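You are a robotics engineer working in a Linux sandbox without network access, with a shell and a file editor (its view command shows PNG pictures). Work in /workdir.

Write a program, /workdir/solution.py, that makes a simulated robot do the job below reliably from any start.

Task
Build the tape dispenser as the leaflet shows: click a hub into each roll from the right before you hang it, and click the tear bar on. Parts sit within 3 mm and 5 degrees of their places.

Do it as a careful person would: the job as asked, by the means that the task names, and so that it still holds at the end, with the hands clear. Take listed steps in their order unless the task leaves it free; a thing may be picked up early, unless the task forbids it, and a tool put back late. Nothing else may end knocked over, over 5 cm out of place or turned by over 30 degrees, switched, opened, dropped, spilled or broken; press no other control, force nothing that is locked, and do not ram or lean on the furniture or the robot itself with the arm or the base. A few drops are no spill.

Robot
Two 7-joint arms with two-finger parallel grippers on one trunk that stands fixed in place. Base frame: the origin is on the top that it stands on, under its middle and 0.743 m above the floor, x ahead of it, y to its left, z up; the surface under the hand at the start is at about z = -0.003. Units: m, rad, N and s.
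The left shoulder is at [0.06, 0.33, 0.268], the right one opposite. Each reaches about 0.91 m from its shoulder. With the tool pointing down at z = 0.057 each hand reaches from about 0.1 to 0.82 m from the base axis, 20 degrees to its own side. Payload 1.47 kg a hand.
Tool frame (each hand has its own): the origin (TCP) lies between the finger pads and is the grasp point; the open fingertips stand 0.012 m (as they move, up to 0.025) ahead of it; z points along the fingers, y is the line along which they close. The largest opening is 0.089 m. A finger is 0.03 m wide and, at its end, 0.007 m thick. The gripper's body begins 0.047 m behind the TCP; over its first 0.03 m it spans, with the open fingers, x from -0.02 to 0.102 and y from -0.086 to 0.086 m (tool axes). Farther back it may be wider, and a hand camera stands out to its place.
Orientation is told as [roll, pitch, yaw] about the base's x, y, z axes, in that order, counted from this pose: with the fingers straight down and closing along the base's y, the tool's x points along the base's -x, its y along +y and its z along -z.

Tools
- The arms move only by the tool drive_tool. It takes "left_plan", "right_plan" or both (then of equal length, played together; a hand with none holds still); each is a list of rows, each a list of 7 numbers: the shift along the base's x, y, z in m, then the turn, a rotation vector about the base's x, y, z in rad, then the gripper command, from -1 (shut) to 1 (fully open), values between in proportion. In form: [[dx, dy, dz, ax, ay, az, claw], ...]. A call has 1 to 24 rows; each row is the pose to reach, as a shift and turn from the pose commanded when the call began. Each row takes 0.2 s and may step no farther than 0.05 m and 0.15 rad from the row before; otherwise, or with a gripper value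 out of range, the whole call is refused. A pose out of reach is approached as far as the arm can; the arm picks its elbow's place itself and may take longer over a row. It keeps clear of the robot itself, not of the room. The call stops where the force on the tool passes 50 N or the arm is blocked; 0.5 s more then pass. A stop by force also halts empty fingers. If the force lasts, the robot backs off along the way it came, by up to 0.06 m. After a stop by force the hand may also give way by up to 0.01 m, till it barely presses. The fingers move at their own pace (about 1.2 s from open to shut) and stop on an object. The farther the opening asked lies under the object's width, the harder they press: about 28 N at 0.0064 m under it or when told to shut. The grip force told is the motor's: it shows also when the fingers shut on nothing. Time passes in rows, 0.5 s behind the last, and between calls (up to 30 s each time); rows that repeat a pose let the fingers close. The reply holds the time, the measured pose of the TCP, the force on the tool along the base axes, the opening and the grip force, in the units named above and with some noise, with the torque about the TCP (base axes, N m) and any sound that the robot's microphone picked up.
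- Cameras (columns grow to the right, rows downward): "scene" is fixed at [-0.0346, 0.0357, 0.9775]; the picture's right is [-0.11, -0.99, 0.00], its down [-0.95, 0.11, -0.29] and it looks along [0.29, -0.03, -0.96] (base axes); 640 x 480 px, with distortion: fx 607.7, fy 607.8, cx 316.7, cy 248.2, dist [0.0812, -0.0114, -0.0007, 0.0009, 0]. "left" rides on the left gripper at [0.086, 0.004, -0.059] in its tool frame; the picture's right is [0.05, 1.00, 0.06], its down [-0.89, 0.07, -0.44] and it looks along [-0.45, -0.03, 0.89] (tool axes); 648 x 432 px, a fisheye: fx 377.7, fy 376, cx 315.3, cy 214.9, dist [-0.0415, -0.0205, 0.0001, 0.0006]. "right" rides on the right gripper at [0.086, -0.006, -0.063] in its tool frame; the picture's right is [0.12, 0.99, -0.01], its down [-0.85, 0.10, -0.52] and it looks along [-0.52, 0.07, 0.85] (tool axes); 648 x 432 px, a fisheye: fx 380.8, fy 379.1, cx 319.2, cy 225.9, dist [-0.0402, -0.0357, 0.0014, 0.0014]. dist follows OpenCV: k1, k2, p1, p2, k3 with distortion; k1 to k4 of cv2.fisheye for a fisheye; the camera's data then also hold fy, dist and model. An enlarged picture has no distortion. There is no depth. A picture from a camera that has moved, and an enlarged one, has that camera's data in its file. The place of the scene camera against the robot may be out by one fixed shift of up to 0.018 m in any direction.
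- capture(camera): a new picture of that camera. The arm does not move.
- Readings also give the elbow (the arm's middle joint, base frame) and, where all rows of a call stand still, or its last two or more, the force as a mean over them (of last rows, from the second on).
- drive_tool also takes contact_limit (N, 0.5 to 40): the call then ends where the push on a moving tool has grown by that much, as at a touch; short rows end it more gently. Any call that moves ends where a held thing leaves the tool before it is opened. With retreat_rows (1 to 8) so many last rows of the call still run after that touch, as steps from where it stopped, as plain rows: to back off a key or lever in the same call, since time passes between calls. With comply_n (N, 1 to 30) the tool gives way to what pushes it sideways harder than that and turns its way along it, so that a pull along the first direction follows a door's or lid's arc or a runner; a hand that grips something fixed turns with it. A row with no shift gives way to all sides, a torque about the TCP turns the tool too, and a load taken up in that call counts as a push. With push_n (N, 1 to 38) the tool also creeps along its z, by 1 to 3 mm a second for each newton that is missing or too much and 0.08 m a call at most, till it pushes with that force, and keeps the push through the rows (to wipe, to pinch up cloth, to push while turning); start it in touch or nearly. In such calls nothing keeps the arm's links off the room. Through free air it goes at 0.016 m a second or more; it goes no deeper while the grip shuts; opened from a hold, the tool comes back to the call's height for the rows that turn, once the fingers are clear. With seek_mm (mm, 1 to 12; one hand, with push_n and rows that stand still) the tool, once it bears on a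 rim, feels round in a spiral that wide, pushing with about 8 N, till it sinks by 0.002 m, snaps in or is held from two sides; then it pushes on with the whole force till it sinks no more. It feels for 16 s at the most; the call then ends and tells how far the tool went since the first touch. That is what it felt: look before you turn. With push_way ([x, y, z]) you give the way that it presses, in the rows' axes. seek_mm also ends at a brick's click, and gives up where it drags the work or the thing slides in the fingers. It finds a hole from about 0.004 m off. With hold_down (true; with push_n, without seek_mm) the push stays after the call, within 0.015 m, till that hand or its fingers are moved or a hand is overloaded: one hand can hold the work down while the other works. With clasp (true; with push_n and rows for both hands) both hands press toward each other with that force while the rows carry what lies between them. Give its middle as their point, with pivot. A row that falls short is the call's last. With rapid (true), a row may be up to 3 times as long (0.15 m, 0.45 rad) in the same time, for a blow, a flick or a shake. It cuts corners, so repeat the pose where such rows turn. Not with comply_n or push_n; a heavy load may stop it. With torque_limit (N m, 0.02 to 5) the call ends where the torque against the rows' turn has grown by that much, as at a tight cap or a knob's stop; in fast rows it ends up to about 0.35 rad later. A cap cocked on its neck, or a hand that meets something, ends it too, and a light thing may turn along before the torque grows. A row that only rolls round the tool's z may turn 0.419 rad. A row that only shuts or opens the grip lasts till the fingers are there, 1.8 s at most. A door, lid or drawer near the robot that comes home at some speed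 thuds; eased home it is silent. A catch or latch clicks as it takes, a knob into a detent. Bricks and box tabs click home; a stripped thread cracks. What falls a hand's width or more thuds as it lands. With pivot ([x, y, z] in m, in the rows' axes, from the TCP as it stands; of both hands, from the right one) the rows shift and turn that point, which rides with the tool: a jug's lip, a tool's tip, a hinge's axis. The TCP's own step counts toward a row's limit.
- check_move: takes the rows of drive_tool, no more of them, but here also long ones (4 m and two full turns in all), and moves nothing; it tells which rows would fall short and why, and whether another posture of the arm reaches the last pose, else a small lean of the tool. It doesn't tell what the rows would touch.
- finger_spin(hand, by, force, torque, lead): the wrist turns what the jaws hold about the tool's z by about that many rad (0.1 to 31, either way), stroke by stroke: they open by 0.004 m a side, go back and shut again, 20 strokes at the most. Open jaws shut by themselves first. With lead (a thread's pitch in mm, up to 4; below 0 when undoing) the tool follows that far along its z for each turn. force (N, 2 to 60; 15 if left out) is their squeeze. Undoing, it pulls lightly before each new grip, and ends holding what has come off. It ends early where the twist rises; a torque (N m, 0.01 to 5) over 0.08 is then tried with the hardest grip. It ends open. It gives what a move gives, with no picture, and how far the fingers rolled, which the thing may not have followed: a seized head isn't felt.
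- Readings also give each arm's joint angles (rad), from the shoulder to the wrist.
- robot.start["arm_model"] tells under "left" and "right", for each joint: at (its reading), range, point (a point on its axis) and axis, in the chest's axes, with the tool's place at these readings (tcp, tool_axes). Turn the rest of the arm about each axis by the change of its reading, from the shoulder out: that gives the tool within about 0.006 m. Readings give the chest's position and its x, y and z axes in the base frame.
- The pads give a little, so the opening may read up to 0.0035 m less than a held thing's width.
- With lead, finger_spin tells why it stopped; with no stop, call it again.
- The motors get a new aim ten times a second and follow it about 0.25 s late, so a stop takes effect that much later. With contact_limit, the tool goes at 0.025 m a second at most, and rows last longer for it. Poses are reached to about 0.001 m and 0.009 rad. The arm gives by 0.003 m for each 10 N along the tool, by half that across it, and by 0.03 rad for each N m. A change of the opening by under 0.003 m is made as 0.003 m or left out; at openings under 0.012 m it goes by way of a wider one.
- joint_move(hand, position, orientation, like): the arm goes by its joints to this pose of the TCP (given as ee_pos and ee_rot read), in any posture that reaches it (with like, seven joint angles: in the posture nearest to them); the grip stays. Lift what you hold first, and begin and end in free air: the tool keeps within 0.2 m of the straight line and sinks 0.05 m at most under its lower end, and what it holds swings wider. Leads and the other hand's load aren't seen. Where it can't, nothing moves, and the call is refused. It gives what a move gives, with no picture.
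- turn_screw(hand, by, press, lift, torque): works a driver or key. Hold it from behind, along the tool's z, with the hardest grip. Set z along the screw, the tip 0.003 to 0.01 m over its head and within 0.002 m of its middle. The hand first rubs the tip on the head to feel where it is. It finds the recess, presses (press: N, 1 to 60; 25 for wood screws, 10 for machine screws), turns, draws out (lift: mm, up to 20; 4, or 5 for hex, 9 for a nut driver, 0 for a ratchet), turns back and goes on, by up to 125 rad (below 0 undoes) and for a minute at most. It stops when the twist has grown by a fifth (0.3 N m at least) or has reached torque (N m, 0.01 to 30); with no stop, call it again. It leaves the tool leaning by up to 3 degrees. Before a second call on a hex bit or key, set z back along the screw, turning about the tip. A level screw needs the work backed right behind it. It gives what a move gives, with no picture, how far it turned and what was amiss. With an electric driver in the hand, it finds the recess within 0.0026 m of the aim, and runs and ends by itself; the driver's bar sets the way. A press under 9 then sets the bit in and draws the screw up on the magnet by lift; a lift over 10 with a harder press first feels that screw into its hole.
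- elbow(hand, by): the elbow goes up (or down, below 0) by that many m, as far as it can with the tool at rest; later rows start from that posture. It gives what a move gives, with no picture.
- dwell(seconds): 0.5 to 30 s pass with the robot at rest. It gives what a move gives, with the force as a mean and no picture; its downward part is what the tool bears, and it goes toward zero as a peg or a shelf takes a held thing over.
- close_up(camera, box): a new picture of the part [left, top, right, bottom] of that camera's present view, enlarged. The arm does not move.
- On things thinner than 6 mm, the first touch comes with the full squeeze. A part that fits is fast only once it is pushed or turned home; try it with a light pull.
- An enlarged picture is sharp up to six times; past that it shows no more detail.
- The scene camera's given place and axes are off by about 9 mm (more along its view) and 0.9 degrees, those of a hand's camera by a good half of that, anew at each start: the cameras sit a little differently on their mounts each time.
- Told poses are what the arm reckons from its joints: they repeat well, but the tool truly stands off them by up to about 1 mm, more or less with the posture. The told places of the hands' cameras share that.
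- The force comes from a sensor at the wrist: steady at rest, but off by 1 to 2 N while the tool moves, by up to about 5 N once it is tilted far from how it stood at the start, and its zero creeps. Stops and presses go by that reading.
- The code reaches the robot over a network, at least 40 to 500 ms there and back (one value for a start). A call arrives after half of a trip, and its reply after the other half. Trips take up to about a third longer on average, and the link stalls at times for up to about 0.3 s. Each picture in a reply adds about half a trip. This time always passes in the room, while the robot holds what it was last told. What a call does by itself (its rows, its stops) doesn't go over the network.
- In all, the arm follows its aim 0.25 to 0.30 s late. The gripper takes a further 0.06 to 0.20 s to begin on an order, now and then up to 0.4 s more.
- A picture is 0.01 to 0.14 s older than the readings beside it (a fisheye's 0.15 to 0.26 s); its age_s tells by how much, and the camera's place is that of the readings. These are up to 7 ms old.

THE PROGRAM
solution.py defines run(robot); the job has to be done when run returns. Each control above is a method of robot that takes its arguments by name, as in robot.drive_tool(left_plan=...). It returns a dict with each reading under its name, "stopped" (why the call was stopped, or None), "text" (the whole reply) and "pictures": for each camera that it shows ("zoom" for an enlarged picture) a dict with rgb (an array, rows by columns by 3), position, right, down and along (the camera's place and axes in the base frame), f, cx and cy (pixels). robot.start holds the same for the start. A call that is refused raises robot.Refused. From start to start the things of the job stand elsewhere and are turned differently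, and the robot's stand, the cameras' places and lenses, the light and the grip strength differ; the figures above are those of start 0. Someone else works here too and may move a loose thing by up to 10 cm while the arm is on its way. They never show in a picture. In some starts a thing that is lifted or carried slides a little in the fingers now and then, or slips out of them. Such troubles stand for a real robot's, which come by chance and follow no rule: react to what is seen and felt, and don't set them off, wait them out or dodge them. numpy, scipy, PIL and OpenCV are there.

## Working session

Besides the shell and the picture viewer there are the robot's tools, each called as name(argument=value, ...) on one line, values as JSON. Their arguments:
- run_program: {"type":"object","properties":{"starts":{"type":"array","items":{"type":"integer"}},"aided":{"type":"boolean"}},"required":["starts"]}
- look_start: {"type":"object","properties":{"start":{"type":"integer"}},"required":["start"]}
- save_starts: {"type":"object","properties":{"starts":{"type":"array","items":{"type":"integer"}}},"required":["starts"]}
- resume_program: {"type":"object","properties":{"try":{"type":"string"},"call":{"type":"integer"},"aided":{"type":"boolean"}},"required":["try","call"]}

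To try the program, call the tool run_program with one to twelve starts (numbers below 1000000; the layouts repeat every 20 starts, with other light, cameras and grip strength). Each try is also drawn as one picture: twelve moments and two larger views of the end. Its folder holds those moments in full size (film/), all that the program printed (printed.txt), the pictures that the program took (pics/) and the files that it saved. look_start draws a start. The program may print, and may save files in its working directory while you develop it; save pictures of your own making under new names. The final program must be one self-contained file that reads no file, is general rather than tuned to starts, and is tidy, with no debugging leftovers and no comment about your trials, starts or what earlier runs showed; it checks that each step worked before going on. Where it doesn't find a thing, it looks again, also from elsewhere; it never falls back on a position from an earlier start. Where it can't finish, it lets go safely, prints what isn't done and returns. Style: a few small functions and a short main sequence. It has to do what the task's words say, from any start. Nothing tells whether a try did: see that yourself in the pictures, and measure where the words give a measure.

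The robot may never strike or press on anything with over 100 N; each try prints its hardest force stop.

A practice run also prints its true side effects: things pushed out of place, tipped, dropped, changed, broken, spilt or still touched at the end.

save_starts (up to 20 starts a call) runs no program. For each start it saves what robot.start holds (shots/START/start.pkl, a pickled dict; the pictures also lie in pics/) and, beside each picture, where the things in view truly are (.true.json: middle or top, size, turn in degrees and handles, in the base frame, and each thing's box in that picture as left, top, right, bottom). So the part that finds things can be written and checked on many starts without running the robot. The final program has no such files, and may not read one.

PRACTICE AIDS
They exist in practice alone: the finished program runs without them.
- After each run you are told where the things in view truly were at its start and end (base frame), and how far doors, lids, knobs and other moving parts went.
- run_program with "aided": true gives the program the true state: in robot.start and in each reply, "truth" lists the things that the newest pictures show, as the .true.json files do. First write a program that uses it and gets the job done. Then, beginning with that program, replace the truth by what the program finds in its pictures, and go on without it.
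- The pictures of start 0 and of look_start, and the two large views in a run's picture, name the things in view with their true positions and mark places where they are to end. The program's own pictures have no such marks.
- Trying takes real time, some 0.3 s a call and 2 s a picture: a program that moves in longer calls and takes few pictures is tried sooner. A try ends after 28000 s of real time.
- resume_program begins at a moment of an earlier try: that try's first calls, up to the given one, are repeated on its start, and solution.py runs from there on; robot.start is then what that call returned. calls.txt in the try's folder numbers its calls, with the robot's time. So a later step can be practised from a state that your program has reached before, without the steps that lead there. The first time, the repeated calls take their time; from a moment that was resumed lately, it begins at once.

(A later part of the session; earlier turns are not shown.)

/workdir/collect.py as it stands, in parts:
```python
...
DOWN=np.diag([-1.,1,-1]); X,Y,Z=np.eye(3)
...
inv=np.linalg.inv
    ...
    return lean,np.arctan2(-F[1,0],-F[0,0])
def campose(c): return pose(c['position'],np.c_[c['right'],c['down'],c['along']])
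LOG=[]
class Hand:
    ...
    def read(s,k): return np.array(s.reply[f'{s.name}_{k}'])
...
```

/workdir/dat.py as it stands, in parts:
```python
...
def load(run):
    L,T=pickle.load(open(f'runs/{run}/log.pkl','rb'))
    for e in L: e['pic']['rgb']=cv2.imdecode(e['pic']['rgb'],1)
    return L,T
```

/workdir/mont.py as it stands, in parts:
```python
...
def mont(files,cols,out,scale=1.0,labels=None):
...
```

View /workdir/v/a.png

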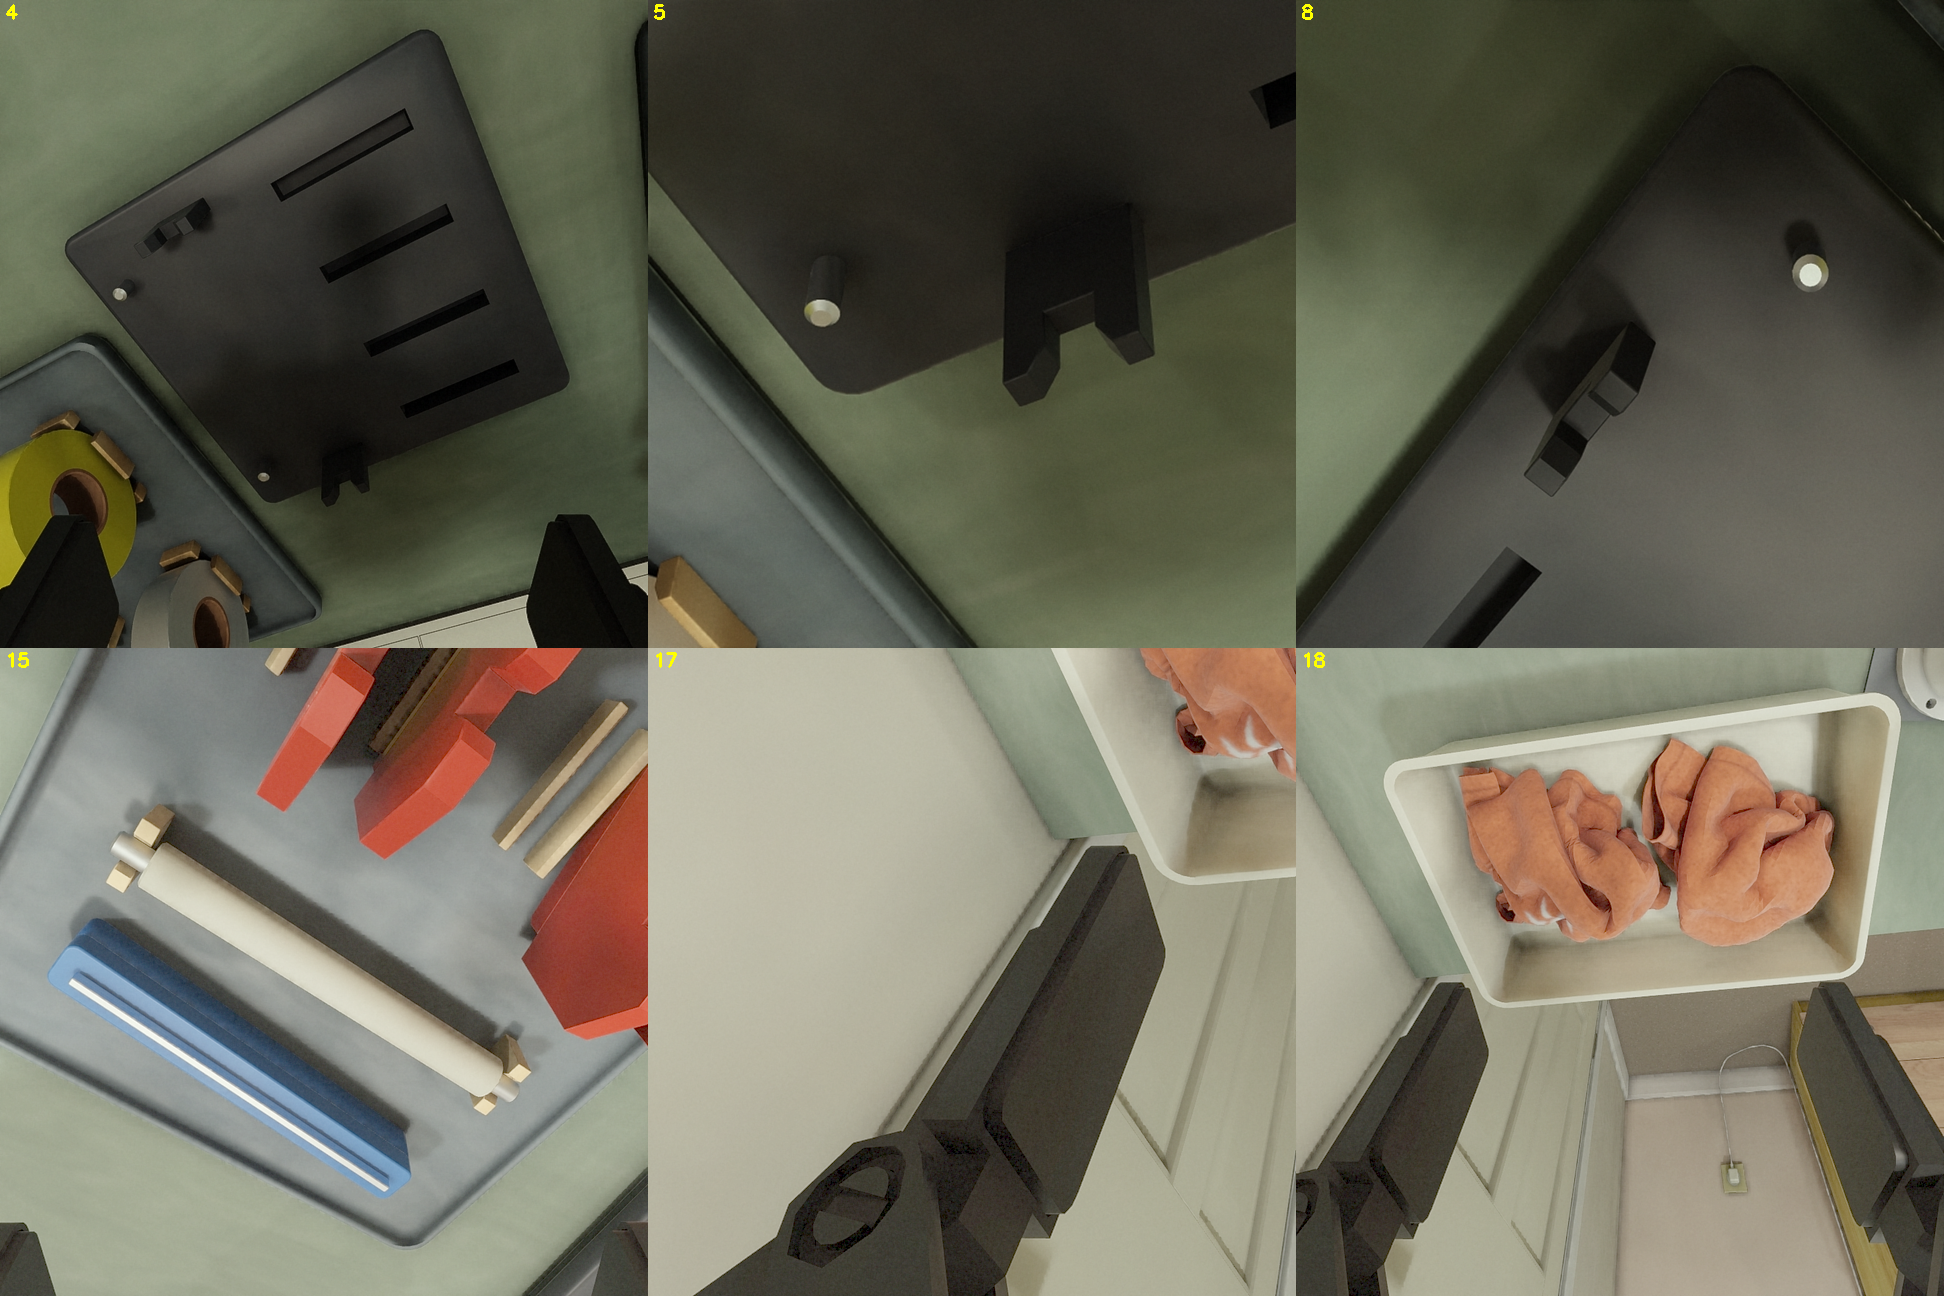

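```bash
mkdir -p /workdir/src; cd /workdir; cat > core.py <<'E'
import numpy as np, cv2
from scipy.spatial import Delaunay
from scipy.spatial.transform import Rotation
MM=0.001
X,Y,Z=np.eye(3); DOWN=np.diag([-1.,1,-1]); inv=np.linalg.inv; norm=np.linalg.norm
def turn(v): return Rotation.from_rotvec(v).as_matrix()
def rotvec(R): return Rotation.from_matrix(R).as_rotvec()
def pose(p=(0,0,0),R=np.eye(3)):
    T=np.eye(4); T[:3,:3]=R; T[:3,3]=p; return T
def nudge(v): return pose(v[:3],turn(v[3:6]))
def apply(T,P): return P@T[:3,:3].T+T[:3,3]
def loft(rings):
    rings=np.array(rings,float); m,n,_=rings.shape
    i=np.arange(n); j=(i+1)%n
    tris=[np.c_[a,b,c]+k*n for k in range(m-1) for a,b,c in((i,j,j+n),(i,j+n,i+n))]
    flat=np.float32(np.delete(rings[0],np.argmin(np.ptp(rings[0],axis=0)),1))
    cap=np.sort([t for t in Delaunay(flat).simplices if cv2.pointPolygonTest(flat,tuple(map(float,flat[t].mean(0))),False)>0])
    V=rings.reshape(-1,3); F=np.vstack(tris+[cap[:,::-1],cap+(m-1)*n])
    return V,(F if np.linalg.det(V[F]).sum()>0 else F[:,::-1])
def prism(outline,axis,lo,hi): return loft([np.insert(np.array(outline,float),axis,h,1) for h in(lo,hi)])
def lathe(profile,axis=0,at=(0,0),n=40):
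    a=np.arange(n)*2*np.pi/n
    return loft([np.insert(r*np.c_[np.cos(a),np.sin(a)]+at,axis,h,1) for h,r in profile])
def rect(a,b,r=0,at=(0,0)):
    out=[]
    for k,(u,v) in enumerate(((1,1),(-1,1),(-1,-1),(1,-1))):
        t=(k+np.linspace(0,1,5 if r else 1))*np.pi/2
        out.append(np.c_[u*(a-r)+r*np.cos(t),v*(b-r)+r*np.sin(t)])
    return np.vstack(out)+at
def mirrored(half,at=0): return [(at+u,v) for u,v in half]+[(at-u,v) for u,v in half[::-1]]
class Shape:
    def __init__(s,solids,step=2.5):
        off=np.cumsum([0]+[len(v) for v,_ in solids])
        s.V=V=np.vstack([v for v,_ in solids])*MM; s.F=F=np.vstack([f+o for (_,f),o in zip(solids,off)])
        N=np.cross(V[F[:,1]]-V[F[:,0]],V[F[:,2]]-V[F[:,0]]); N/=norm(N,axis=1)[:,None]+1e-18
        face={(f[k],f[(k+1)%3]):i for i,f in enumerate(F) for k in range(3)}
        rows=[]; run=0
        for (a,b),i in face.items():
            j=face.get((b,a))
            if a<b and j is not None and N[i]@N[j]<0.9999:
                L=norm(V[a]-V[b])/(step*MM); n=int(run+L)-int(run); run+=L
                rows+=[(a,b,i,j,(k+0.5)/n) for k in range(n)]
        rows=np.array(rows); s.a,s.b,i,j=rows[:,:4].T.astype(int); s.t=rows[:,4:]
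        s.n1,s.n2=N[i],N[j]; s.sharp=(s.n1*s.n2).sum(1)<0.87
    def pts(s,V=None):
        V=s.V if V is None else V
        return V[s.a]*(1-s.t)+V[s.b]*s.t
def hidden(P,tris):
    det=np.linalg.det(tris); M=inv(tris[det<-1e-13])
    lam=(M.reshape(-1,3).astype(np.float32)@P.T.astype(np.float32)).reshape(-1,3,len(P))
    return ((lam.min(1)>0)&(lam.sum(1)>1.004)).any(0)
class View:
    def __init__(s,pic):
        s.rgb=pic['rgb']; s.f=pic['f']; s.c=np.array([pic['cx'],pic['cy']])
        s.told=pose(pic['position'],Rotation.from_matrix(np.c_[pic['right'],pic['down'],pic['along']]).as_matrix())
        s.img=cv2.GaussianBlur(s.rgb.astype(np.float32),(0,0),0.9)
    def px(s,P): return P[...,:2]/P[...,2:]*s.f+s.c-CO
CO=0.5
def outline(shape,C,view,others=()):
    P=apply(C,shape.pts()); R=C[:3,:3]
    f1=((shape.n1@R.T)*P).sum(1)<0; f2=((shape.n2@R.T)*P).sum(1)<0
    u=view.px(P)
    k=np.flatnonzero(((f1!=f2)|(f1&shape.sharp))&(P[:,2]>0.02)&(u>4).all(1)&(u<644).all(1))
    if len(k): k=k[~hidden(P[k],np.vstack([apply(C,shape.V)[shape.F],*others]))]
    d=view.px(P[k]+1e-3*(shape.V[shape.b[k]]-shape.V[shape.a[k]])@R.T)-u[k]
    n=np.c_[d[:,1],-d[:,0]]/(norm(d,axis=1)[:,None]+1e-12)
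    return k,u[k],n,(f1!=f2)[k]
def edges_near(view,u,n,reach):
    s=np.arange(-int(reach)-2,int(reach)+3); t=n[:,::-1]*[1,-1]
    G=np.float32(u[:,None]+s[:,None]*n[:,None])
    prof=sum(cv2.remap(view.img,G+np.float32(o*t[:,None]),None,cv2.INTER_LINEAR,borderMode=cv2.BORDER_REPLICATE) for o in(-2,0,2))/3
    g=norm(prof[:,2:]-prof[:,:-2],axis=2); a,b,c=g[:,:-2],g[:,1:-1],g[:,2:]
    st=b/np.sqrt(prof[:,2:-2].mean(2)+10)
    q=((b>=a)&(b>c))*st**2/(st**2+1.0)*np.exp(-(s[2:-2]/reach)**2)
    j=q.argmax(1); r=np.arange(len(u)); a,b,c,st=a[r,j],b[r,j],c[r,j],st[r,j]
    return s[2:-2][j]+np.clip(0.5*(a-c)/(a-2*b+c-1e-9),-1,1),(q.max(1)>0)*(st>0.3)*st**2/(st**2+1.0)
E
cat > shapes0.py <<'E'
from core import *
DIM=dict(
 base=dict(hw=90,hd=90,th=16,sx1=20,sx2=60,sy=40,sl=30.5,sw=4,fx=75,ft=3,fy=-32,fw=13,fh=32,fn=5.5,fb=14,fm=24,fo=9,px=60,py=-72,ph=12,pr=3,pc=1),
 plate=dict(t=4,w=40,sh=-25.5,side=17,top=37.5,tw=19,vo=10,vz=30,nw=5.5,nb=15,gw=30,gt=3.5),
 bar=dict(l=75,w=9,h=22,r=4,bl=70,bw=1.3,bh=29),
 roller=dict(r=8,l=70,a=5,al=81),
 roll=dict(r=40,w=12.5,b=16,c=18),
 hub=dict(a=5,l=29,n=-15,n2=-11,nr=12,r=15.3,f0=10,f1=15,fr=22),
 finger=dict(hw=15,tip=12,root=-32,r=4,th=7,pad=2.5,off=0))
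def base(hw,hd,th,sx1,sx2,sy,sl,sw,fx,ft,fy,fw,fh,fn,fb,fm,fo,px,py,ph,pr,pc):
    return [prism(rect(hw,hd,8),2,-th,0)]+[prism(rect(sw,sl,0,(x,sy)),2,0,0.01) for x in(-sx2,-sx1,sx1,sx2)]+\
     [prism(mirrored([(fw,0),(fw,fh),(fo,fh),(fn,fm),(fn,fb)],fy),0,x-ft,x+ft) for x in(-fx,fx)]+[lathe([(0,pr),(ph-pc,pr),(ph,pr-pc)],2,(x,py),16) for x in(-px,px)]
def plate(t,w,sh,side,top,tw,vo,vz,nw,nb,gw,gt):
    return [prism(mirrored([(w,sh),(w,side),(tw,top),(vo,top),(nw,vz),(nw,nb)]),0,-t,t),prism(rect(gt,gw),2,-37.5,sh)]
def bar(l,w,h,r,bl,bw,bh): return [prism(rect(l,w,r),2,-14.5,h-14.5),prism(rect(bl,bw),2,h-14.5,bh-14.5)]
def roller(r,l,a,al): return [lathe([(-al,a),(-l,a),(-l,r),(l,r),(l,a),(al,a)],n=24)]
def roll(r,w,b,c):
    V,F=lathe([(-w,b),(-w,r),(w,r),(w,b),(-w,b)]); return [(V[:160],F[:320]%160)]
def hub(a,l,n,n2,nr,r,f0,f1,fr): return [lathe([(-l,a),(n,a),(n,nr),(n2,r),(f0,r),(f0,fr),(f1,fr),(f1,a),(l,a)],n=32)]
def finger(hw,tip,root,r,th,pad,off):
    return [prism(rect(hw,(tip-root)/2,r,(0,(tip+root)/2)),1,s*(44.5+off),s*(44.5+off+th)) for s in(1,-1)]
E
cat > meas.py <<'E'
from core import *; import shapes0; from shapes0 import DIM; from dat import load; from mont import mont
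import sys,pickle,os
def draw(view,shape,C,others=(),gam=0.6):
    im=cv2.resize((255*(view.rgb[...,::-1]/255)**gam).astype(np.uint8),None,fx=1,fy=1)
    k,u,n,sil=outline(shape,C,view,others)
    for p,s in zip(u,sil): cv2.circle(im,tuple(int(v*16) for v in p),14,(0,255,0) if s else (255,0,255),-1,cv2.LINE_AA,4)
    return im
def fingtris(mount,w):
    T=[]
    for s in(1,-1):
        V,F=prism([(s*(w/2*1000-2),27),(s*(w/2*1000+12),27),(s*(w/2*1000+40),-47),(s*(w/2*1000-4),-47)],0,-18,18); T.append(apply(inv(mount),V*MM)[F])
    return T
def solve(name,obs,x,sig,free,reaches=(14,10,7,5,4,3,3,2.5),step=2.5):
    """obs: list of (view, f(x)->C, others)"""
    dim=DIM[name]; mk=getattr(shapes0,name); nx=len(x); x0=x.copy()
    for reach in reaches:
        sh=Shape(mk(**dim),step); dP=[]
        for f in free:
            V=np.vstack([v for v,_ in mk(**{**dim,f:dim[f]+0.01})])*MM; dP.append(sh.pts(V))
        P=sh.pts(); J=[];r=[];w=[]
        for view,fn,oth in obs:
            C=fn(x); k,u,n,sil=outline(sh,C,view,oth)
            if len(k)<3: continue
            d,q=edges_near(view,u,n,reach)
            cols=[((view.px(apply(fn(x+1e-6*e),P[k]))-u)*n).sum(1)/1e-6 for e in np.eye(nx)]+[((view.px(apply(C,p[k]))-u)*n).sum(1)/0.01 for p in dP]
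            J.append(np.array(cols).T); r.append(d); w.append(q)
        J=np.vstack(J); r=np.hstack(r); w0=np.hstack(w); dx=np.zeros(J.shape[1])
        pr=np.r_[1/sig**2,np.full(len(free),3. if reach<8 else 30)]
        for it in range(8):
            e=r-J@dx; w=w0/(1+(e/(reach*0.25))**2)**2
            dx=np.linalg.solve(J.T@(J*w[:,None])+np.diag(pr),J.T@(w*r)-pr*np.r_[x-x0,np.zeros(len(free))])
        x=x+dx[:nx]
        for f,v in zip(free,dx[nx:]): dim[f]+=v
    print(name,'n',len(r),'med',np.median(abs(e[w0>0.5])).round(2),'inl',((abs(e)<1)&(w0>0)).mean().round(2),{f:round(float(dim[f]),2) for f in free})
    return x
E
cat > m1.py <<'E'
from meas import *
out={}
for run in ['006_start11','006_start2','006_start1','006_start6','006_start8']:
    L,T=load(run); b=[t for t in T if 'base' in t['name']][0]; sc=b['size'][0]/0.18
    B=pose([*b['centre'][:2],b['foot_top_z'][0]+DIM['base']['th']*MM*sc],turn(Z*np.radians(b['yaw'])))
    obs=[]
    for e in L:
        if e['tag'] in('base','fork'):
            v=View(e['pic']); o=7 if e['hand']=='left' else 13; v.tag=e['tag']; v.o=o
            obs.append((v,lambda x,v=v,o=o:inv(v.told@nudge(x[o:o+6]))@B@nudge(x)@pose(R=np.eye(3)*(sc+x[6])),fingtris(e['mount'],e['width'])))
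    x=np.zeros(19); sig=np.r_[[1e-3]*3,1e-4,1e-4,0.01,0.003,([3e-3]*3+[0.005]*3)*2]
    x=solve('base',[o for o in obs if o[0].tag=='base'],x,sig,[],(25,18,12))
    x=solve('base',obs,x,sig*10,[k for k in DIM['base'] if k!='hw'])
    print((x*1000).round(1)); out[run]=(x,sc+x[6])
    if run=='006_start2': mont([draw(v,Shape(shapes0.base(**DIM['base'])),f(x),o) for v,f,o in obs[:6]],3,'v/a.png')
pickle.dump(out,open('cal.pkl','wb'))
E
time python3 m1.py
```

```text
Traceback (most recent call last):
  File "/workdir/m1.py", line 12, in <module>
    x=solve('base',[o for o in obs if o[0].tag=='base'],x,sig,[],(25,18,12))
  File "/workdir/meas.py", line 27, in solve
    J=np.vstack(J); r=np.hstack(r); w0=np.hstack(w); dx=np.zeros(J.shape[1])
ValueError: need at least one array to concatenate

real	0m0.812s
user	0m0.911s
sys	0m0.122s
```

View /workdir/v/a.png

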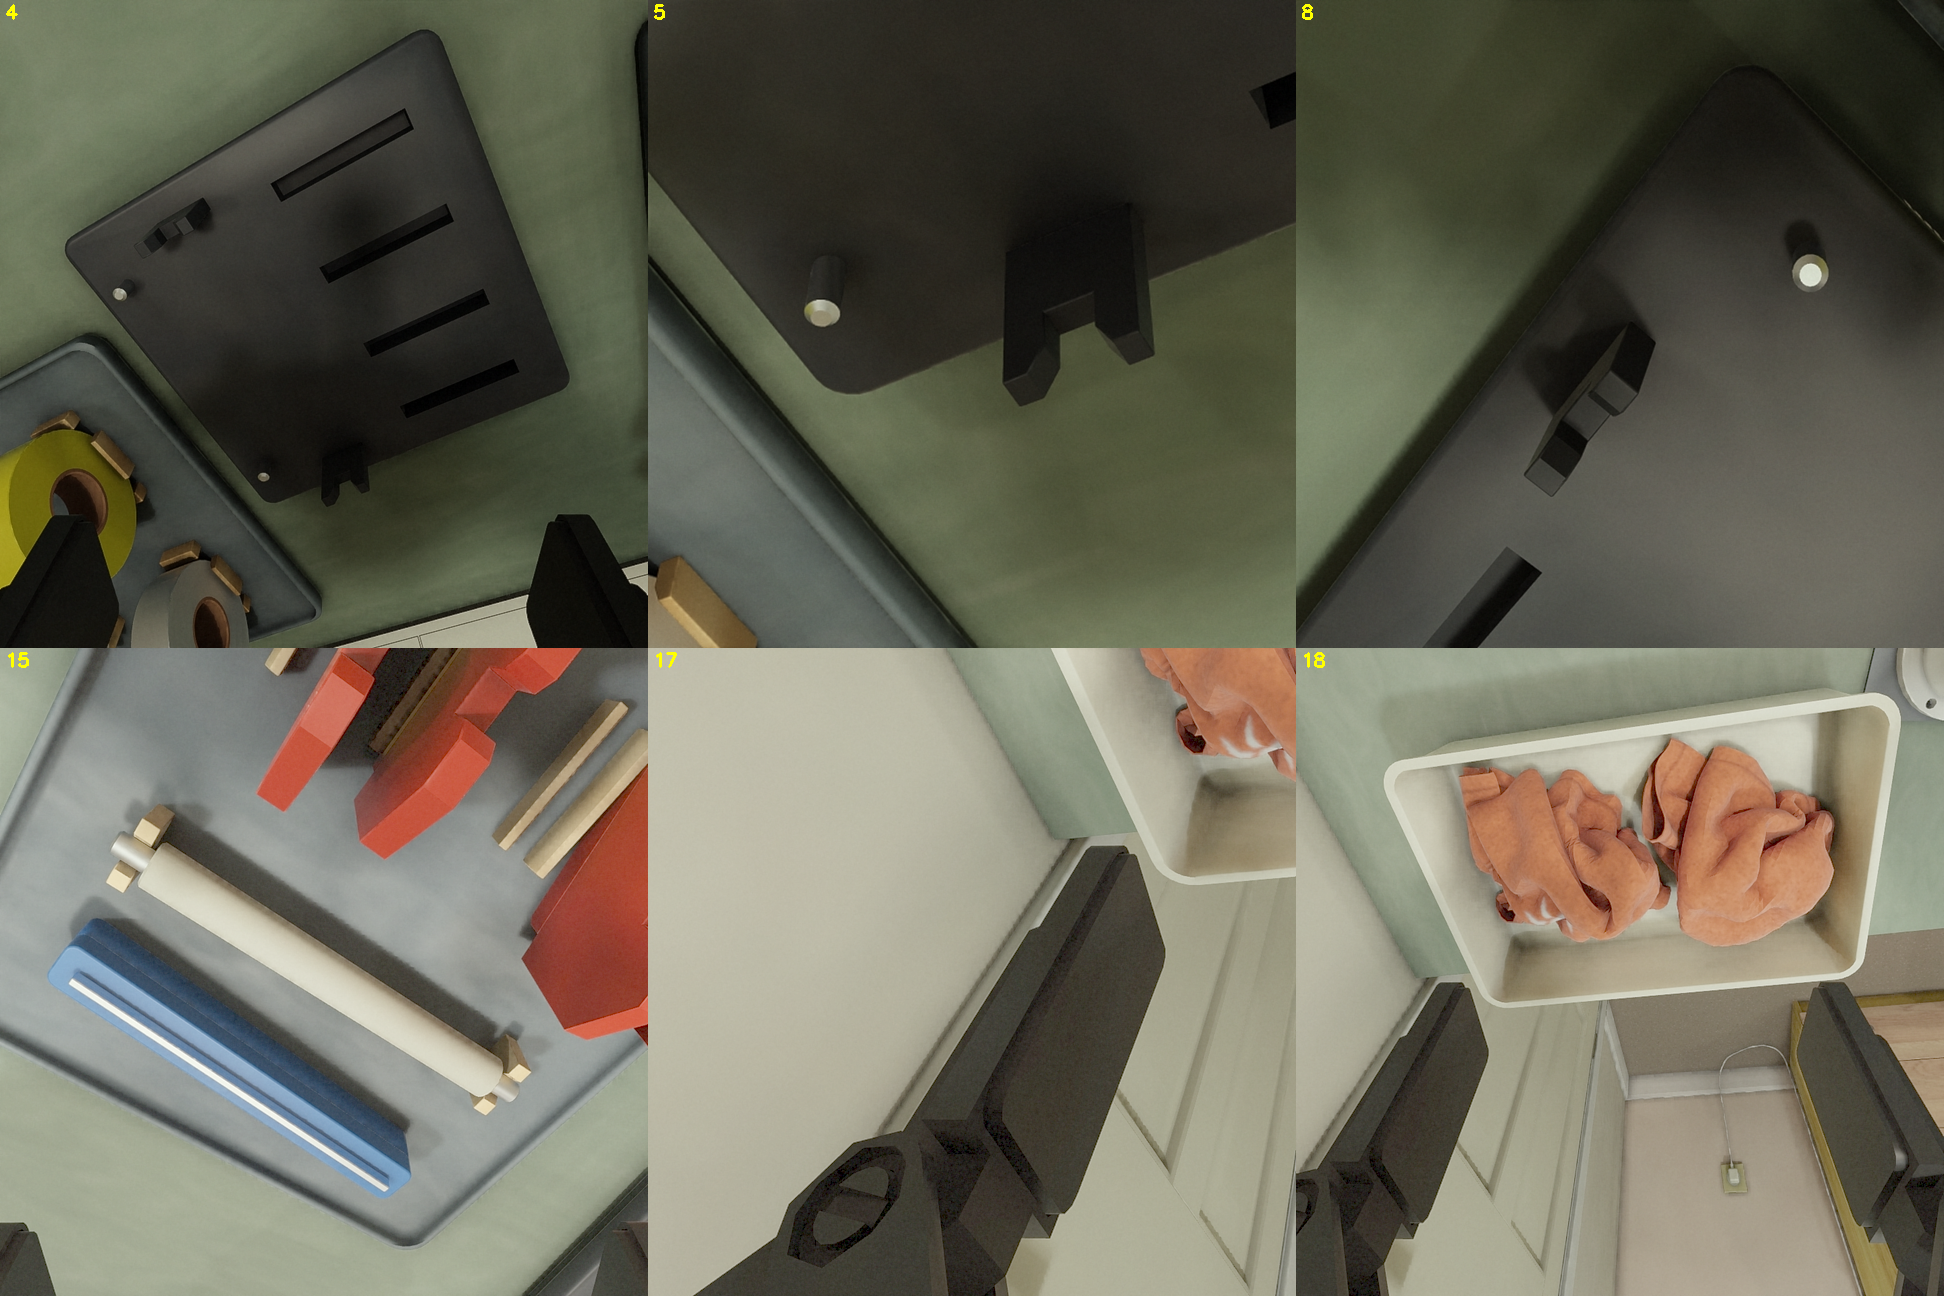

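```bash
cd /workdir; sed -i 's/M=inv(tris\[det<-1e-13\])/M=inv(tris[det<-1e-13]).transpose(0,2,1)/' core.py; time python3 m1.py
```

```text
base n 7035 med 2.03 inl 0.32 {}
base n 7712 med 0.33 inl 0.76 {'hd': 89.82, 'th': 14.95, 'sx1': 22.19, 'sx2': 64.46, 'sy': 38.19, 'sl': 30.35, 'sw': 4.24, 'fx': 74.55, 'ft': 2.9, 'fy': -32.14, 'fw': 11.98, 'fh': 30.08, 'fn': 4.65, 'fb': 17.97, 'fm': 25.53, 'fo': 7.64, 'px': 60.28, 'py': -73.15, 'ph': 10.78, 'pr': 2.68, 'pc': -0.05}
[  0.1  -0.2   2.3   1.1   0.9 -39.   12.    1.5  -1.5  -2.4  -1.3 -20.6
  34.4   0.6   0.9  -6.7  -5.9 -13.8  35. ]
base n 6855 med 0.41 inl 0.79 {}
base n 7670 med 0.27 inl 0.8 {'hd': 90.14, 'th': 11.89, 'sx1': 22.15, 'sx2': 64.45, 'sy': 38.27, 'sl': 30.4, 'sw': 4.36, 'fx': 74.39, 'ft': 2.92, 'fy': -32.06, 'fw': 11.8, 'fh': 30.15, 'fn': 4.63, 'fb': 18.09, 'fm': 25.73, 'fo': 7.68, 'px': 60.16, 'py': -73.43, 'ph': 11.25, 'pr': 2.84, 'pc': -0.02}
[ -0.3  -0.3   3.1   0.8  -0.9  17.    1.6   0.9   1.6   3.   -8.1  10.
 -13.8  -3.    1.6  -3.4   0.1  11.9 -13.4]
base n 6752 med 0.4 inl 0.8 {}
base n 7700 med 0.24 inl 0.81 {'hd': 90.15, 'th': 15.18, 'sx1': 22.21, 'sx2': 64.56, 'sy': 38.13, 'sl': 30.57, 'sw': 4.35, 'fx': 74.65, 'ft': 2.88, 'fy': -32.41, 'fw': 12.0, 'fh': 30.33, 'fn': 4.64, 'fb': 18.3, 'fm': 25.68, 'fo': 7.4, 'px': 60.5, 'py': -73.85, 'ph': 11.18, 'pr': 2.97, 'pc': -0.02}
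[  0.    0.4   6.8   0.1  -1.5   9.1 -10.8   0.7   3.8   2.1   0.8   1.5
   4.9   1.   -4.1  11.9  -8.9  -5.8   0.3]
base n 6892 med 0.53 inl 0.68 {}
base n 7892 med 0.29 inl 0.76 {'hd': 90.28, 'th': 14.39, 'sx1': 22.21, 'sx2': 64.64, 'sy': 38.07, 'sl': 30.57, 'sw': 4.34, 'fx': 74.7, 'ft': 2.91, 'fy': -32.63, 'fw': 11.98, 'fh': 30.2, 'fn': 4.66, 'fb': 18.06, 'fm': 25.16, 'fo': 7.56, 'px': 60.52, 'py': -74.15, 'ph': 10.8, 'pr': 3.01, 'pc': -0.01}
[ -0.8  -0.4   3.6   0.5   0.4   7.6  -7.3  -7.    1.2   6.7  -0.2  -2.4
 -17.   -3.3  -9.8  -4.2  -6.4  10.2  -2. ]
base n 6587 med 0.4 inl 0.8 {}
base n 7300 med 0.24 inl 0.81 {'hd': 89.97, 'th': 12.14, 'sx1': 22.19, 'sx2': 64.53, 'sy': 38.42, 'sl': 30.34, 'sw': 4.36, 'fx': 74.28, 'ft': 2.78, 'fy': -32.04, 'fw': 11.98, 'fh': 30.67, 'fn': 4.57, 'fb': 18.55, 'fm': 25.82, 'fo': 7.54, 'px': 60.29, 'py': -73.35, 'ph': 11.21, 'pr': 2.96, 'pc': -0.02}
[ -0.    0.2   4.6   2.   -0.8  19.6  -3.6  -4.2   4.1   2.1  -2.7   8.5
  -9.5   2.   -4.2 -10.5  -2.2   5.1 -14.9]
real	0m8.024s
user	0m13.977s
sys	0m0.212s
```

View /workdir/v/a.png

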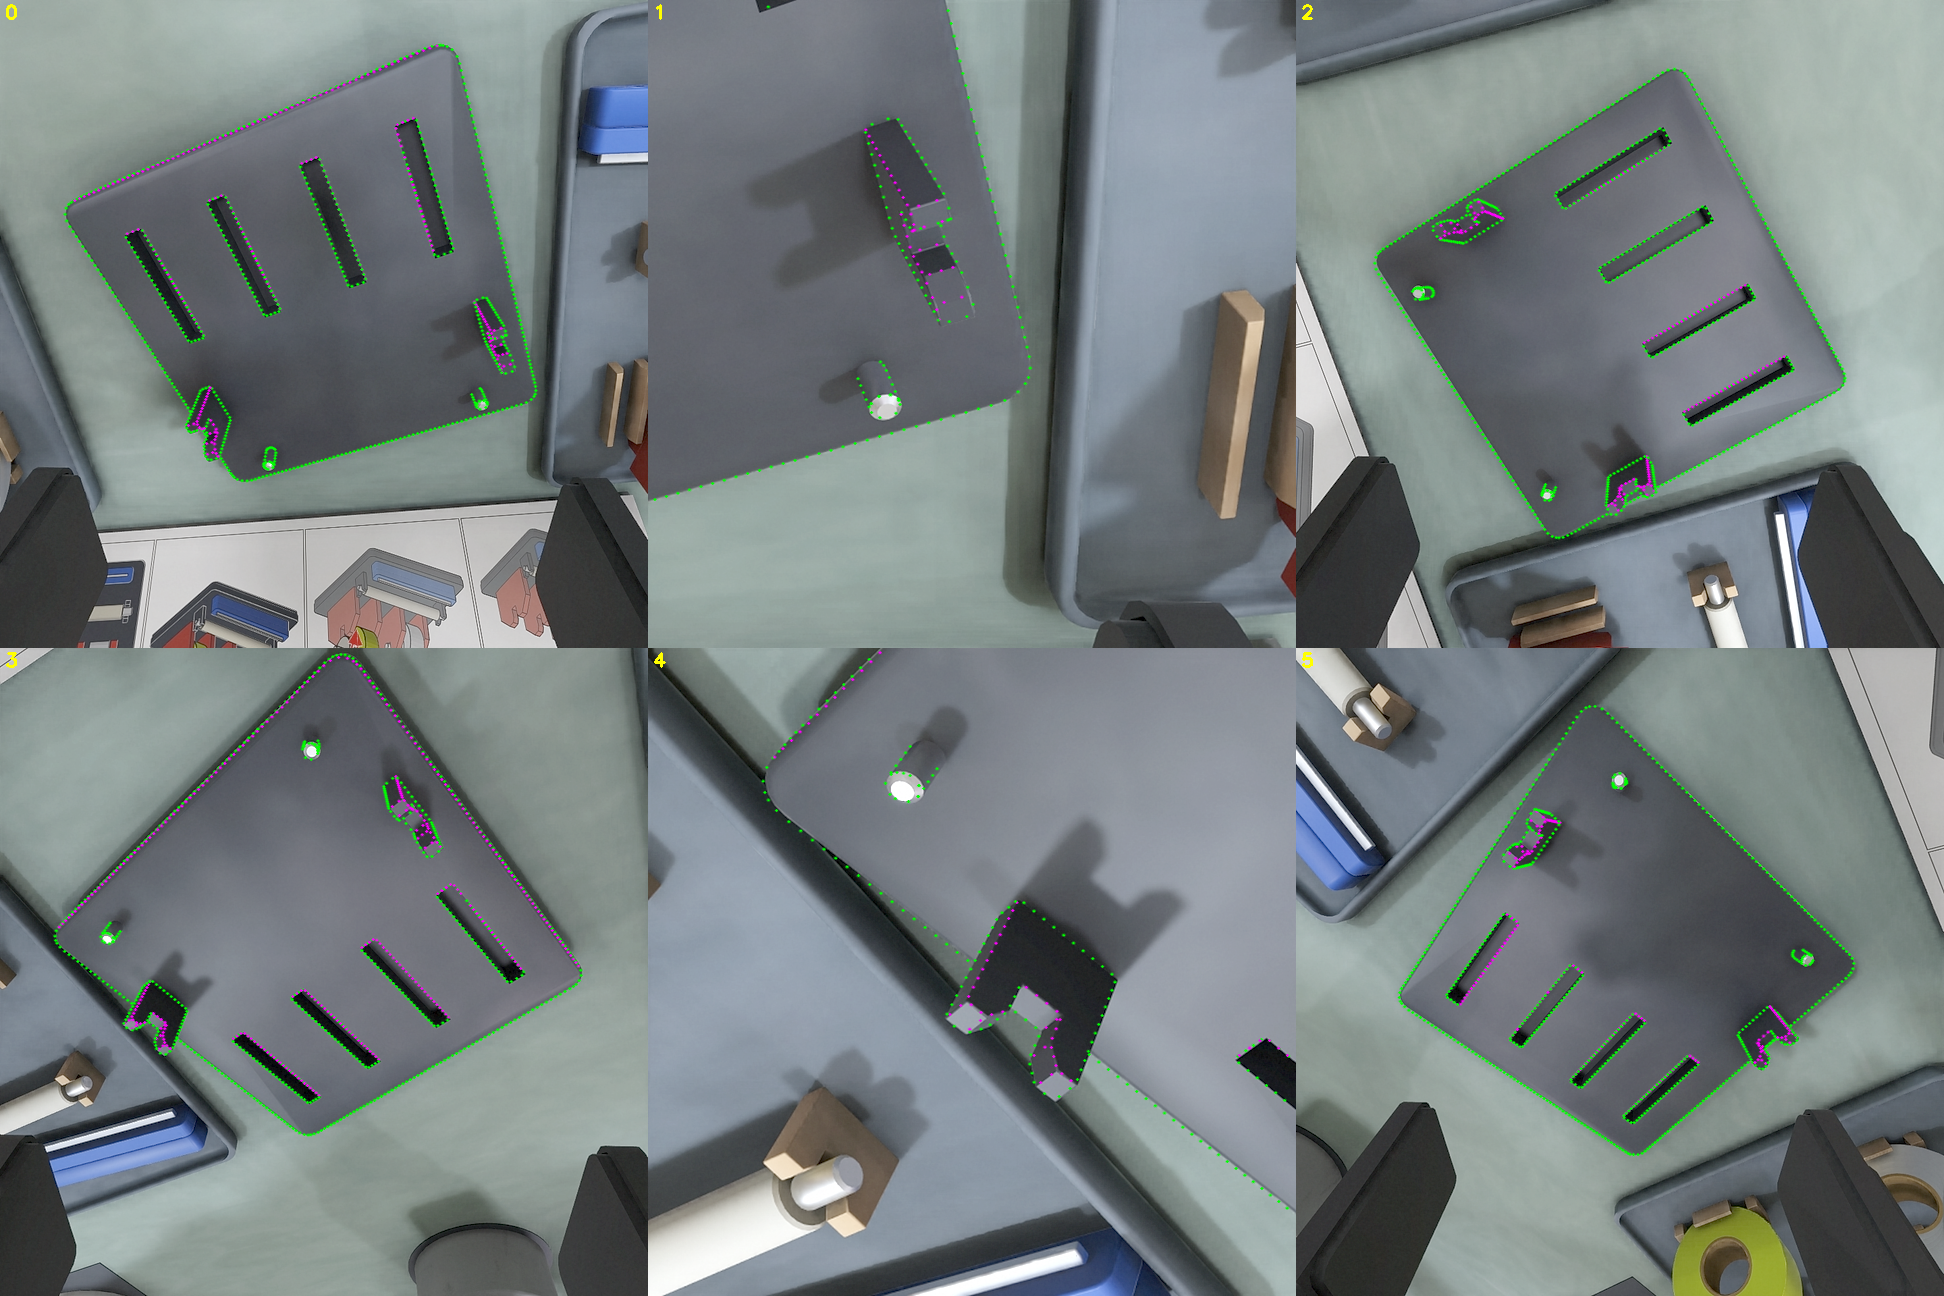

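```bash
cd /workdir; export OMP_NUM_THREADS=1; python3 - <<'E'
import re
s=open('shapes0.py').read()
s=s.replace("base=dict(hw=90,hd=90,th=16,sx1=20,sx2=60,sy=40,sl=30.5,sw=4,fx=75,ft=3,fy=-32,fw=13,fh=32,fn=5.5,fb=14,fm=24,fo=9,px=60,py=-72,ph=12,pr=3,pc=1)","base=dict(hw=90,hd=1.2,th=18,sx1=22,sx2=64,sy=38,sl=30.3,sw=4.3,fx=74,ft=3,fy=-32,fw=12,fh=30,fn=4.6,fb=18,fm=25.5,fo=7.5,px=60,py=-73,ph=12,pr=3,pc=1)")
s=s.replace("[prism(rect(hw,hd,8),2,-th,0)]","[loft([np.insert(rect(hw-c,hw-c,8-c),2,h,1) for c,h in((0,-th),(0,-hd),(hd,0))])]")
open('shapes0.py','w').write(s)
E
cat > m2.py <<'E'
from meas import *
out={}; ims=[]
for run in ['006_start11','006_start2','006_start1','006_start6','006_start8']:
    L,T=load(run); b=[t for t in T if 'base' in t['name']][0]; sc=np.mean([t['size'][1]/0.25 for t in T if 'tray' in t['name']])
    B=pose([*b['centre'][:2],b['foot_top_z'][0]+DIM['base']['th']*MM*sc],turn(Z*np.radians(b['yaw'])))
    obs=[]; n=19
    for i,e in enumerate(L):
        if e['tag'] in('base','fork','survey'):
            if e['tag']!='fork': n+=6
            v=View(e['pic']); o=7 if e['hand']=='left' else 13; v.tag=e['tag']; v.o=o
            obs.append((v,lambda x,v=v,o=o,n=n:inv(v.told@nudge(x[o:o+6]+x[n-6:n]))@B@nudge(x)@pose(R=np.eye(3)*(sc+x[6])),fingtris(e['mount'],e['width'])))
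    x=np.zeros(n); sig=np.r_[[0.3e-3]*3,1e-5,1e-5,0.005,0.001,([3e-3]*3+[0.005]*3)*2,([0.4e-3]*3+[0.0008]*3)*((n-19)//6)]
    x=solve('base',[o for o in obs if o[0].tag!='fork'],x,sig/3,[],(18,12),5)
    x=solve('base',obs,x,sig,[k for k in DIM['base'] if k not in('hw','th','pc')],(10,6,4,3,2.5),3)
    print((x[:19]*1000).round(1),'per view',(x[19:].reshape(-1,6).std(0)*1000).round(2)); out[run]=(x[:19],sc)
pickle.dump(out,open('cal.pkl','wb'))
E
time python3 m2.py
```

```text
base n 7589 med 0.39 inl 0.77 {}
base n 13656 med 0.23 inl 0.84 {'hd': 0.17, 'sx1': 22.15, 'sx2': 64.44, 'sy': 38.2, 'sl': 30.36, 'sw': 4.22, 'fx': 74.41, 'ft': 2.91, 'fy': -32.23, 'fw': 11.95, 'fh': 30.29, 'fn': 4.6, 'fb': 18.16, 'fm': 25.51, 'fo': 7.53, 'px': 60.31, 'py': -73.33, 'ph': 12.28, 'pr': 2.87}
[ 0.1 -0.2 -0.1  0.   0.  -5.6 -1.2 -1.8 -0.9  1.2  2.8 -7.4  2.4 -3.1
  1.4 -2.7 -3.2  2.2  6.5] per view [0.38 0.29 0.45 0.69 0.46 0.79]
base n 7665 med 0.32 inl 0.78 {}
base n 13681 med 0.19 inl 0.84 {'hd': 0.15, 'sx1': 22.15, 'sx2': 64.4, 'sy': 38.28, 'sl': 30.35, 'sw': 4.33, 'fx': 74.32, 'ft': 2.92, 'fy': -32.05, 'fw': 11.88, 'fh': 30.52, 'fn': 4.63, 'fb': 18.31, 'fm': 25.42, 'fo': 7.55, 'px': 60.3, 'py': -73.32, 'ph': 12.34, 'pr': 2.81}
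[-0.2 -0.3  0.2  0.  -0.  -0.9 -2.   3.   2.5  2.8 -4.8 -0.1  0.4  0.1
  3.  -3.6  4.2 -0.9  2.5] per view [0.2  0.36 0.19 0.61 0.34 0.54]
base n 6947 med 0.32 inl 0.79 {}
base n 12363 med 0.19 inl 0.82 {'hd': 0.07, 'sx1': 22.17, 'sx2': 64.46, 'sy': 38.21, 'sl': 30.43, 'sw': 4.32, 'fx': 74.49, 'ft': 2.87, 'fy': -32.25, 'fw': 11.98, 'fh': 30.32, 'fn': 4.61, 'fb': 18.23, 'fm': 25.53, 'fo': 7.52, 'px': 60.38, 'py': -73.54, 'ph': 12.23, 'pr': 2.9}
[  0.1   0.3   0.2   0.   -0.    6.7  -2.4   1.    3.4   0.3  -1.5  -0.2
   7.8   1.9  -4.5  10.5 -10.1  -8.2   1.4] per view [0.34 0.31 0.4  0.36 0.45 0.73]
base n 7374 med 0.86 inl 0.49 {}
base n 11513 med 0.25 inl 0.65 {'hd': 0.01, 'sx1': 22.2, 'sx2': 64.61, 'sy': 38.63, 'sl': 30.5, 'sw': 4.32, 'fx': 74.66, 'ft': 2.88, 'fy': -31.9, 'fw': 12.1, 'fh': 30.39, 'fn': 4.63, 'fb': 18.23, 'fm': 25.46, 'fo': 7.57, 'px': 60.36, 'py': -73.44, 'ph': 12.47, 'pr': 2.89}
[ -0.1   0.2  -0.4   0.    0.   -4.8  -1.2   0.   -1.2   5.9  -0.9 -12.8
  -7.2  -2.   -6.5  -3.3   1.9   0.8  10.3] per view [1.49 0.74 0.67 0.77 1.55 0.95]
base n 7117 med 0.37 inl 0.71 {}
base n 12951 med 0.16 inl 0.83 {'hd': 0.04, 'sx1': 22.16, 'sx2': 64.47, 'sy': 37.97, 'sl': 30.11, 'sw': 4.33, 'fx': 74.17, 'ft': 2.9, 'fy': -32.22, 'fw': 11.98, 'fh': 30.68, 'fn': 4.54, 'fb': 18.55, 'fm': 25.9, 'fo': 7.48, 'px': 60.3, 'py': -73.45, 'ph': 12.35, 'pr': 2.93}
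[-0.1  0.2 -0.2  0.  -0.   2.5 -1.3 -1.6  3.8  2.3 -2.5 -2.9  4.6  4.7
 -3.6 -9.7 -0.8 -3.7  0.6] per view [0.28 0.49 0.37 0.6  0.55 0.58]
real	0m10.994s
user	0m10.768s
sys	0m0.192s
```

```bash
cd /workdir; export OMP_NUM_THREADS=1; cat > m3.py <<'E'
from meas import *
cal=pickle.load(open('cal.pkl','rb')); ims=[]
DIM['roller'].update(a=4); DIM['plate'].update(sh=-25.5,side=20,tw=18,vo=9.5,vz=32,nb=17)
for name,tag,tn,dy in (('plate','side plate','side plate',0),('bar','tear bar','tear bar',0),('roller','guide roller','guide',90),('roll','silver','silver',90),('hub','tape hub','hub',90)):
  for run in ['006_start11','006_start8','006_start1','006_start2']:
    if name=='bar' and run=='006_start2': continue
    L,T=load(run); c,sc=cal[run]; sc+=c[6]
    es=[e for e in L if e['tag']==tag]; v=View(es[0]['pic'])
    b=min([t for t in T if tn in t['name']],key=lambda t:norm(v.px(apply(inv(v.told),np.array(t['centre'])))-324))
    best=None
    for flip in ((0,180) if name=='hub' else (0,)):
        B=pose(b['centre'],turn(Z*np.radians(b['yaw']+dy+flip))); obs=[]; n=6
        for e in es:
            v=View(e['pic']); o=7 if e['hand']=='left' else 13; n+=3
            obs.append((v,lambda x,v=v,o=o,n=n,B=B:inv(v.told@nudge(c[o:o+6])@pose(x[n-3:n]))@B@nudge(x)@pose(R=np.eye(3)*sc),fingtris(e['mount'],e['width'])))
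        x=np.zeros(n); sig=np.r_[[1e-3]*3,1e-4,0.005,0.01,[0.3e-3]*6]
        if name=='hub':
            sh=Shape(shapes0.hub(**DIM['hub'])); v,f,_=obs[0]; P=np.array([[12.5,20,3],[12.5,-20,3]])*MM; u=v.px(apply(f(x),P)).astype(int); q=v.img[u[:,1],u[:,0]].sum()
            if best is None or q>best[0]: best=(q,obs)
    if best: obs=best[1]
    import io,contextlib
    with contextlib.redirect_stdout(io.StringIO()): x=solve(name,obs,x,sig/3,[],(10,7),1.5)
    x=solve(name,obs,x,sig,[k for k in DIM[name] if k not in('top','gw','gt')],(10,7,7,5,4,3,2.5),1.2)
    if run=='006_start8': ims+=[draw(v,Shape(getattr(shapes0,name)(**DIM[name])),f(x),o) for v,f,o in obs[:1]]
for run in ['006_start11','006_start8','006_start1','006_start2']:
  L,T=load(run); c,sc=cal[run]
  for h,o in(('left',7),('right',13)):
    obs=[(View(e['pic']),lambda x,e=e:inv(e['mount']@nudge(c[o:o+6]))@nudge(x),()) for e in L if e['hand']==h and 'finger' in e['tag'] and e['width']>0.088]
    x=solve('finger',obs,np.zeros(6),np.r_[[1e-3]*3,[0.001]*3],['tip','th','off','r','hw'],(14,10,7,5,4,3),1); print((x*1000).round(2))
ims.append(draw(obs[1][0],Shape(shapes0.finger(**DIM['finger']),1),obs[1][1](x),gam=0.4))
mont(ims,3,'v/a.png')
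E
time python3 m3.py
```

```text
plate n 1027 med 0.21 inl 0.81 {'t': 3.95, 'w': 40.1, 'sh': -26.59, 'side': 18.48, 'tw': 20.13, 'vo': 9.05, 'vz': 31.88, 'nw': 5.63, 'nb': 18.43}
plate n 940 med 0.18 inl 0.88 {'t': 3.96, 'w': 40.05, 'sh': -26.9, 'side': 18.52, 'tw': 20.13, 'vo': 9.05, 'vz': 31.81, 'nw': 5.6, 'nb': 18.46}
plate n 1029 med 0.28 inl 0.82 {'t': 3.96, 'w': 40.09, 'sh': -27.21, 'side': 18.51, 'tw': 20.07, 'vo': 9.03, 'vz': 31.83, 'nw': 5.64, 'nb': 18.42}
plate n 1030 med 0.19 inl 0.81 {'t': 3.95, 'w': 40.14, 'sh': -27.18, 'side': 18.48, 'tw': 20.12, 'vo': 9.1, 'vz': 31.9, 'nw': 5.62, 'nb': 18.45}
bar n 1583 med 0.21 inl 0.98 {'l': 75.21, 'w': 8.75, 'h': 23.69, 'r': 3.31, 'bl': 68.17, 'bw': 1.21, 'bh': 28.58}
bar n 1614 med 0.19 inl 0.96 {'l': 75.2, 'w': 8.76, 'h': 23.53, 'r': 3.5, 'bl': 68.13, 'bw': 1.23, 'bh': 28.66}
bar n 1618 med 0.22 inl 0.93 {'l': 75.26, 'w': 8.79, 'h': 23.72, 'r': 3.45, 'bl': 68.22, 'bw': 1.21, 'bh': 28.93}
roller n 637 med 0.17 inl 0.89 {'r': 8.08, 'l': 69.39, 'a': 4.01, 'al': 80.78}
roller n 707 med 0.22 inl 0.87 {'r': 8.06, 'l': 69.4, 'a': 3.98, 'al': 80.54}
roller n 694 med 0.19 inl 0.89 {'r': 8.08, 'l': 69.27, 'a': 3.98, 'al': 80.91}
roller n 631 med 0.12 inl 0.92 {'r': 8.07, 'l': 69.18, 'a': 3.9, 'al': 80.56}
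roll n 854 med 0.23 inl 0.7 {'r': 39.96, 'w': 12.57, 'b': 16.82, 'c': 18.0}
roll n 858 med 0.32 inl 0.74 {'r': 39.87, 'w': 12.45, 'b': 16.8, 'c': 18.0}
roll n 857 med 0.32 inl 0.76 {'r': 39.98, 'w': 12.43, 'b': 16.84, 'c': 18.0}
roll n 864 med 0.33 inl 0.77 {'r': 40.04, 'w': 12.43, 'b': 16.84, 'c': 18.0}
hub n 750 med 0.14 inl 0.71 {'a': 5.07, 'l': 28.3, 'n': -14.15, 'n2': -10.06, 'nr': 13.06, 'r': 15.81, 'f0': 10.07, 'f1': 15.28, 'fr': 21.35}
hub n 740 med 0.09 inl 0.74 {'a': 5.06, 'l': 28.15, 'n': -14.06, 'n2': -10.02, 'nr': 13.02, 'r': 15.7, 'f0': 10.03, 'f1': 15.15, 'fr': 21.26}
hub n 726 med 0.14 inl 0.77 {'a': 5.0, 'l': 28.21, 'n': -14.13, 'n2': -9.97, 'nr': 13.01, 'r': 15.73, 'f0': 10.02, 'f1': 15.18, 'fr': 21.32}
hub n 730 med 0.12 inl 0.75 {'a': 5.06, 'l': 28.17, 'n': -14.07, 'n2': -10.05, 'nr': 13.02, 'r': 15.72, 'f0': 10.05, 'f1': 15.18, 'fr': 21.29}
finger n 847 med 0.12 inl 0.71 {'tip': 9.36, 'th': 7.87, 'off': 0.37, 'r': 2.73, 'hw': 14.77}
[ 0.18 -0.62  1.25  0.59 -0.42 -1.68]
finger n 859 med 0.19 inl 0.61 {'tip': 9.77, 'th': 7.92, 'off': 0.25, 'r': 2.83, 'hw': 14.66}
[ 0.16 -0.26  0.29  1.59  0.03 -1.58]
finger n 871 med 0.15 inl 0.62 {'tip': 10.42, 'th': 8.59, 'off': 0.2, 'r': 2.87, 'hw': 14.76}
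[ 0.22 -0.05  0.26  1.74 -0.53 -0.38]
finger n 920 med 0.27 inl 0.55 {'tip': 12.25, 'th': 7.3, 'off': 0.73, 'r': 5.28, 'hw': 16.62}
[ 0.21  0.85 -0.41  1.44 -0.1  -1.23]
finger n 898 med 0.35 inl 0.66 {'tip': 12.04, 'th': 5.0, 'off': 1.5, 'r': 6.98, 'hw': 17.33}
[ 0.22 -0.36  0.07  1.93  0.13  0.31]
finger n 866 med 0.21 inl 0.56 {'tip': 12.06, 'th': 5.9, 'off': 1.5, 'r': 6.98, 'hw': 17.5}
[ 0.09  0.92  0.28  1.7  -0.28  1.55]
finger n 899 med 0.33 inl 0.64 {'tip': 12.29, 'th': 4.95, 'off': 1.46, 'r': 6.77, 'hw': 17.27}
[-0.1   0.06 -0.35  2.02 -0.24  1.46]
finger n 886 med 0.25 inl 0.56 {'tip': 10.89, 'th': 5.65, 'off': 1.42, 'r': 7.94, 'hw': 17.49}
[-0.01  0.3   0.33 -1.51 -0.02 -0.6 ]
real	0m9.878s
user	0m9.459s
sys	0m0.263s
```

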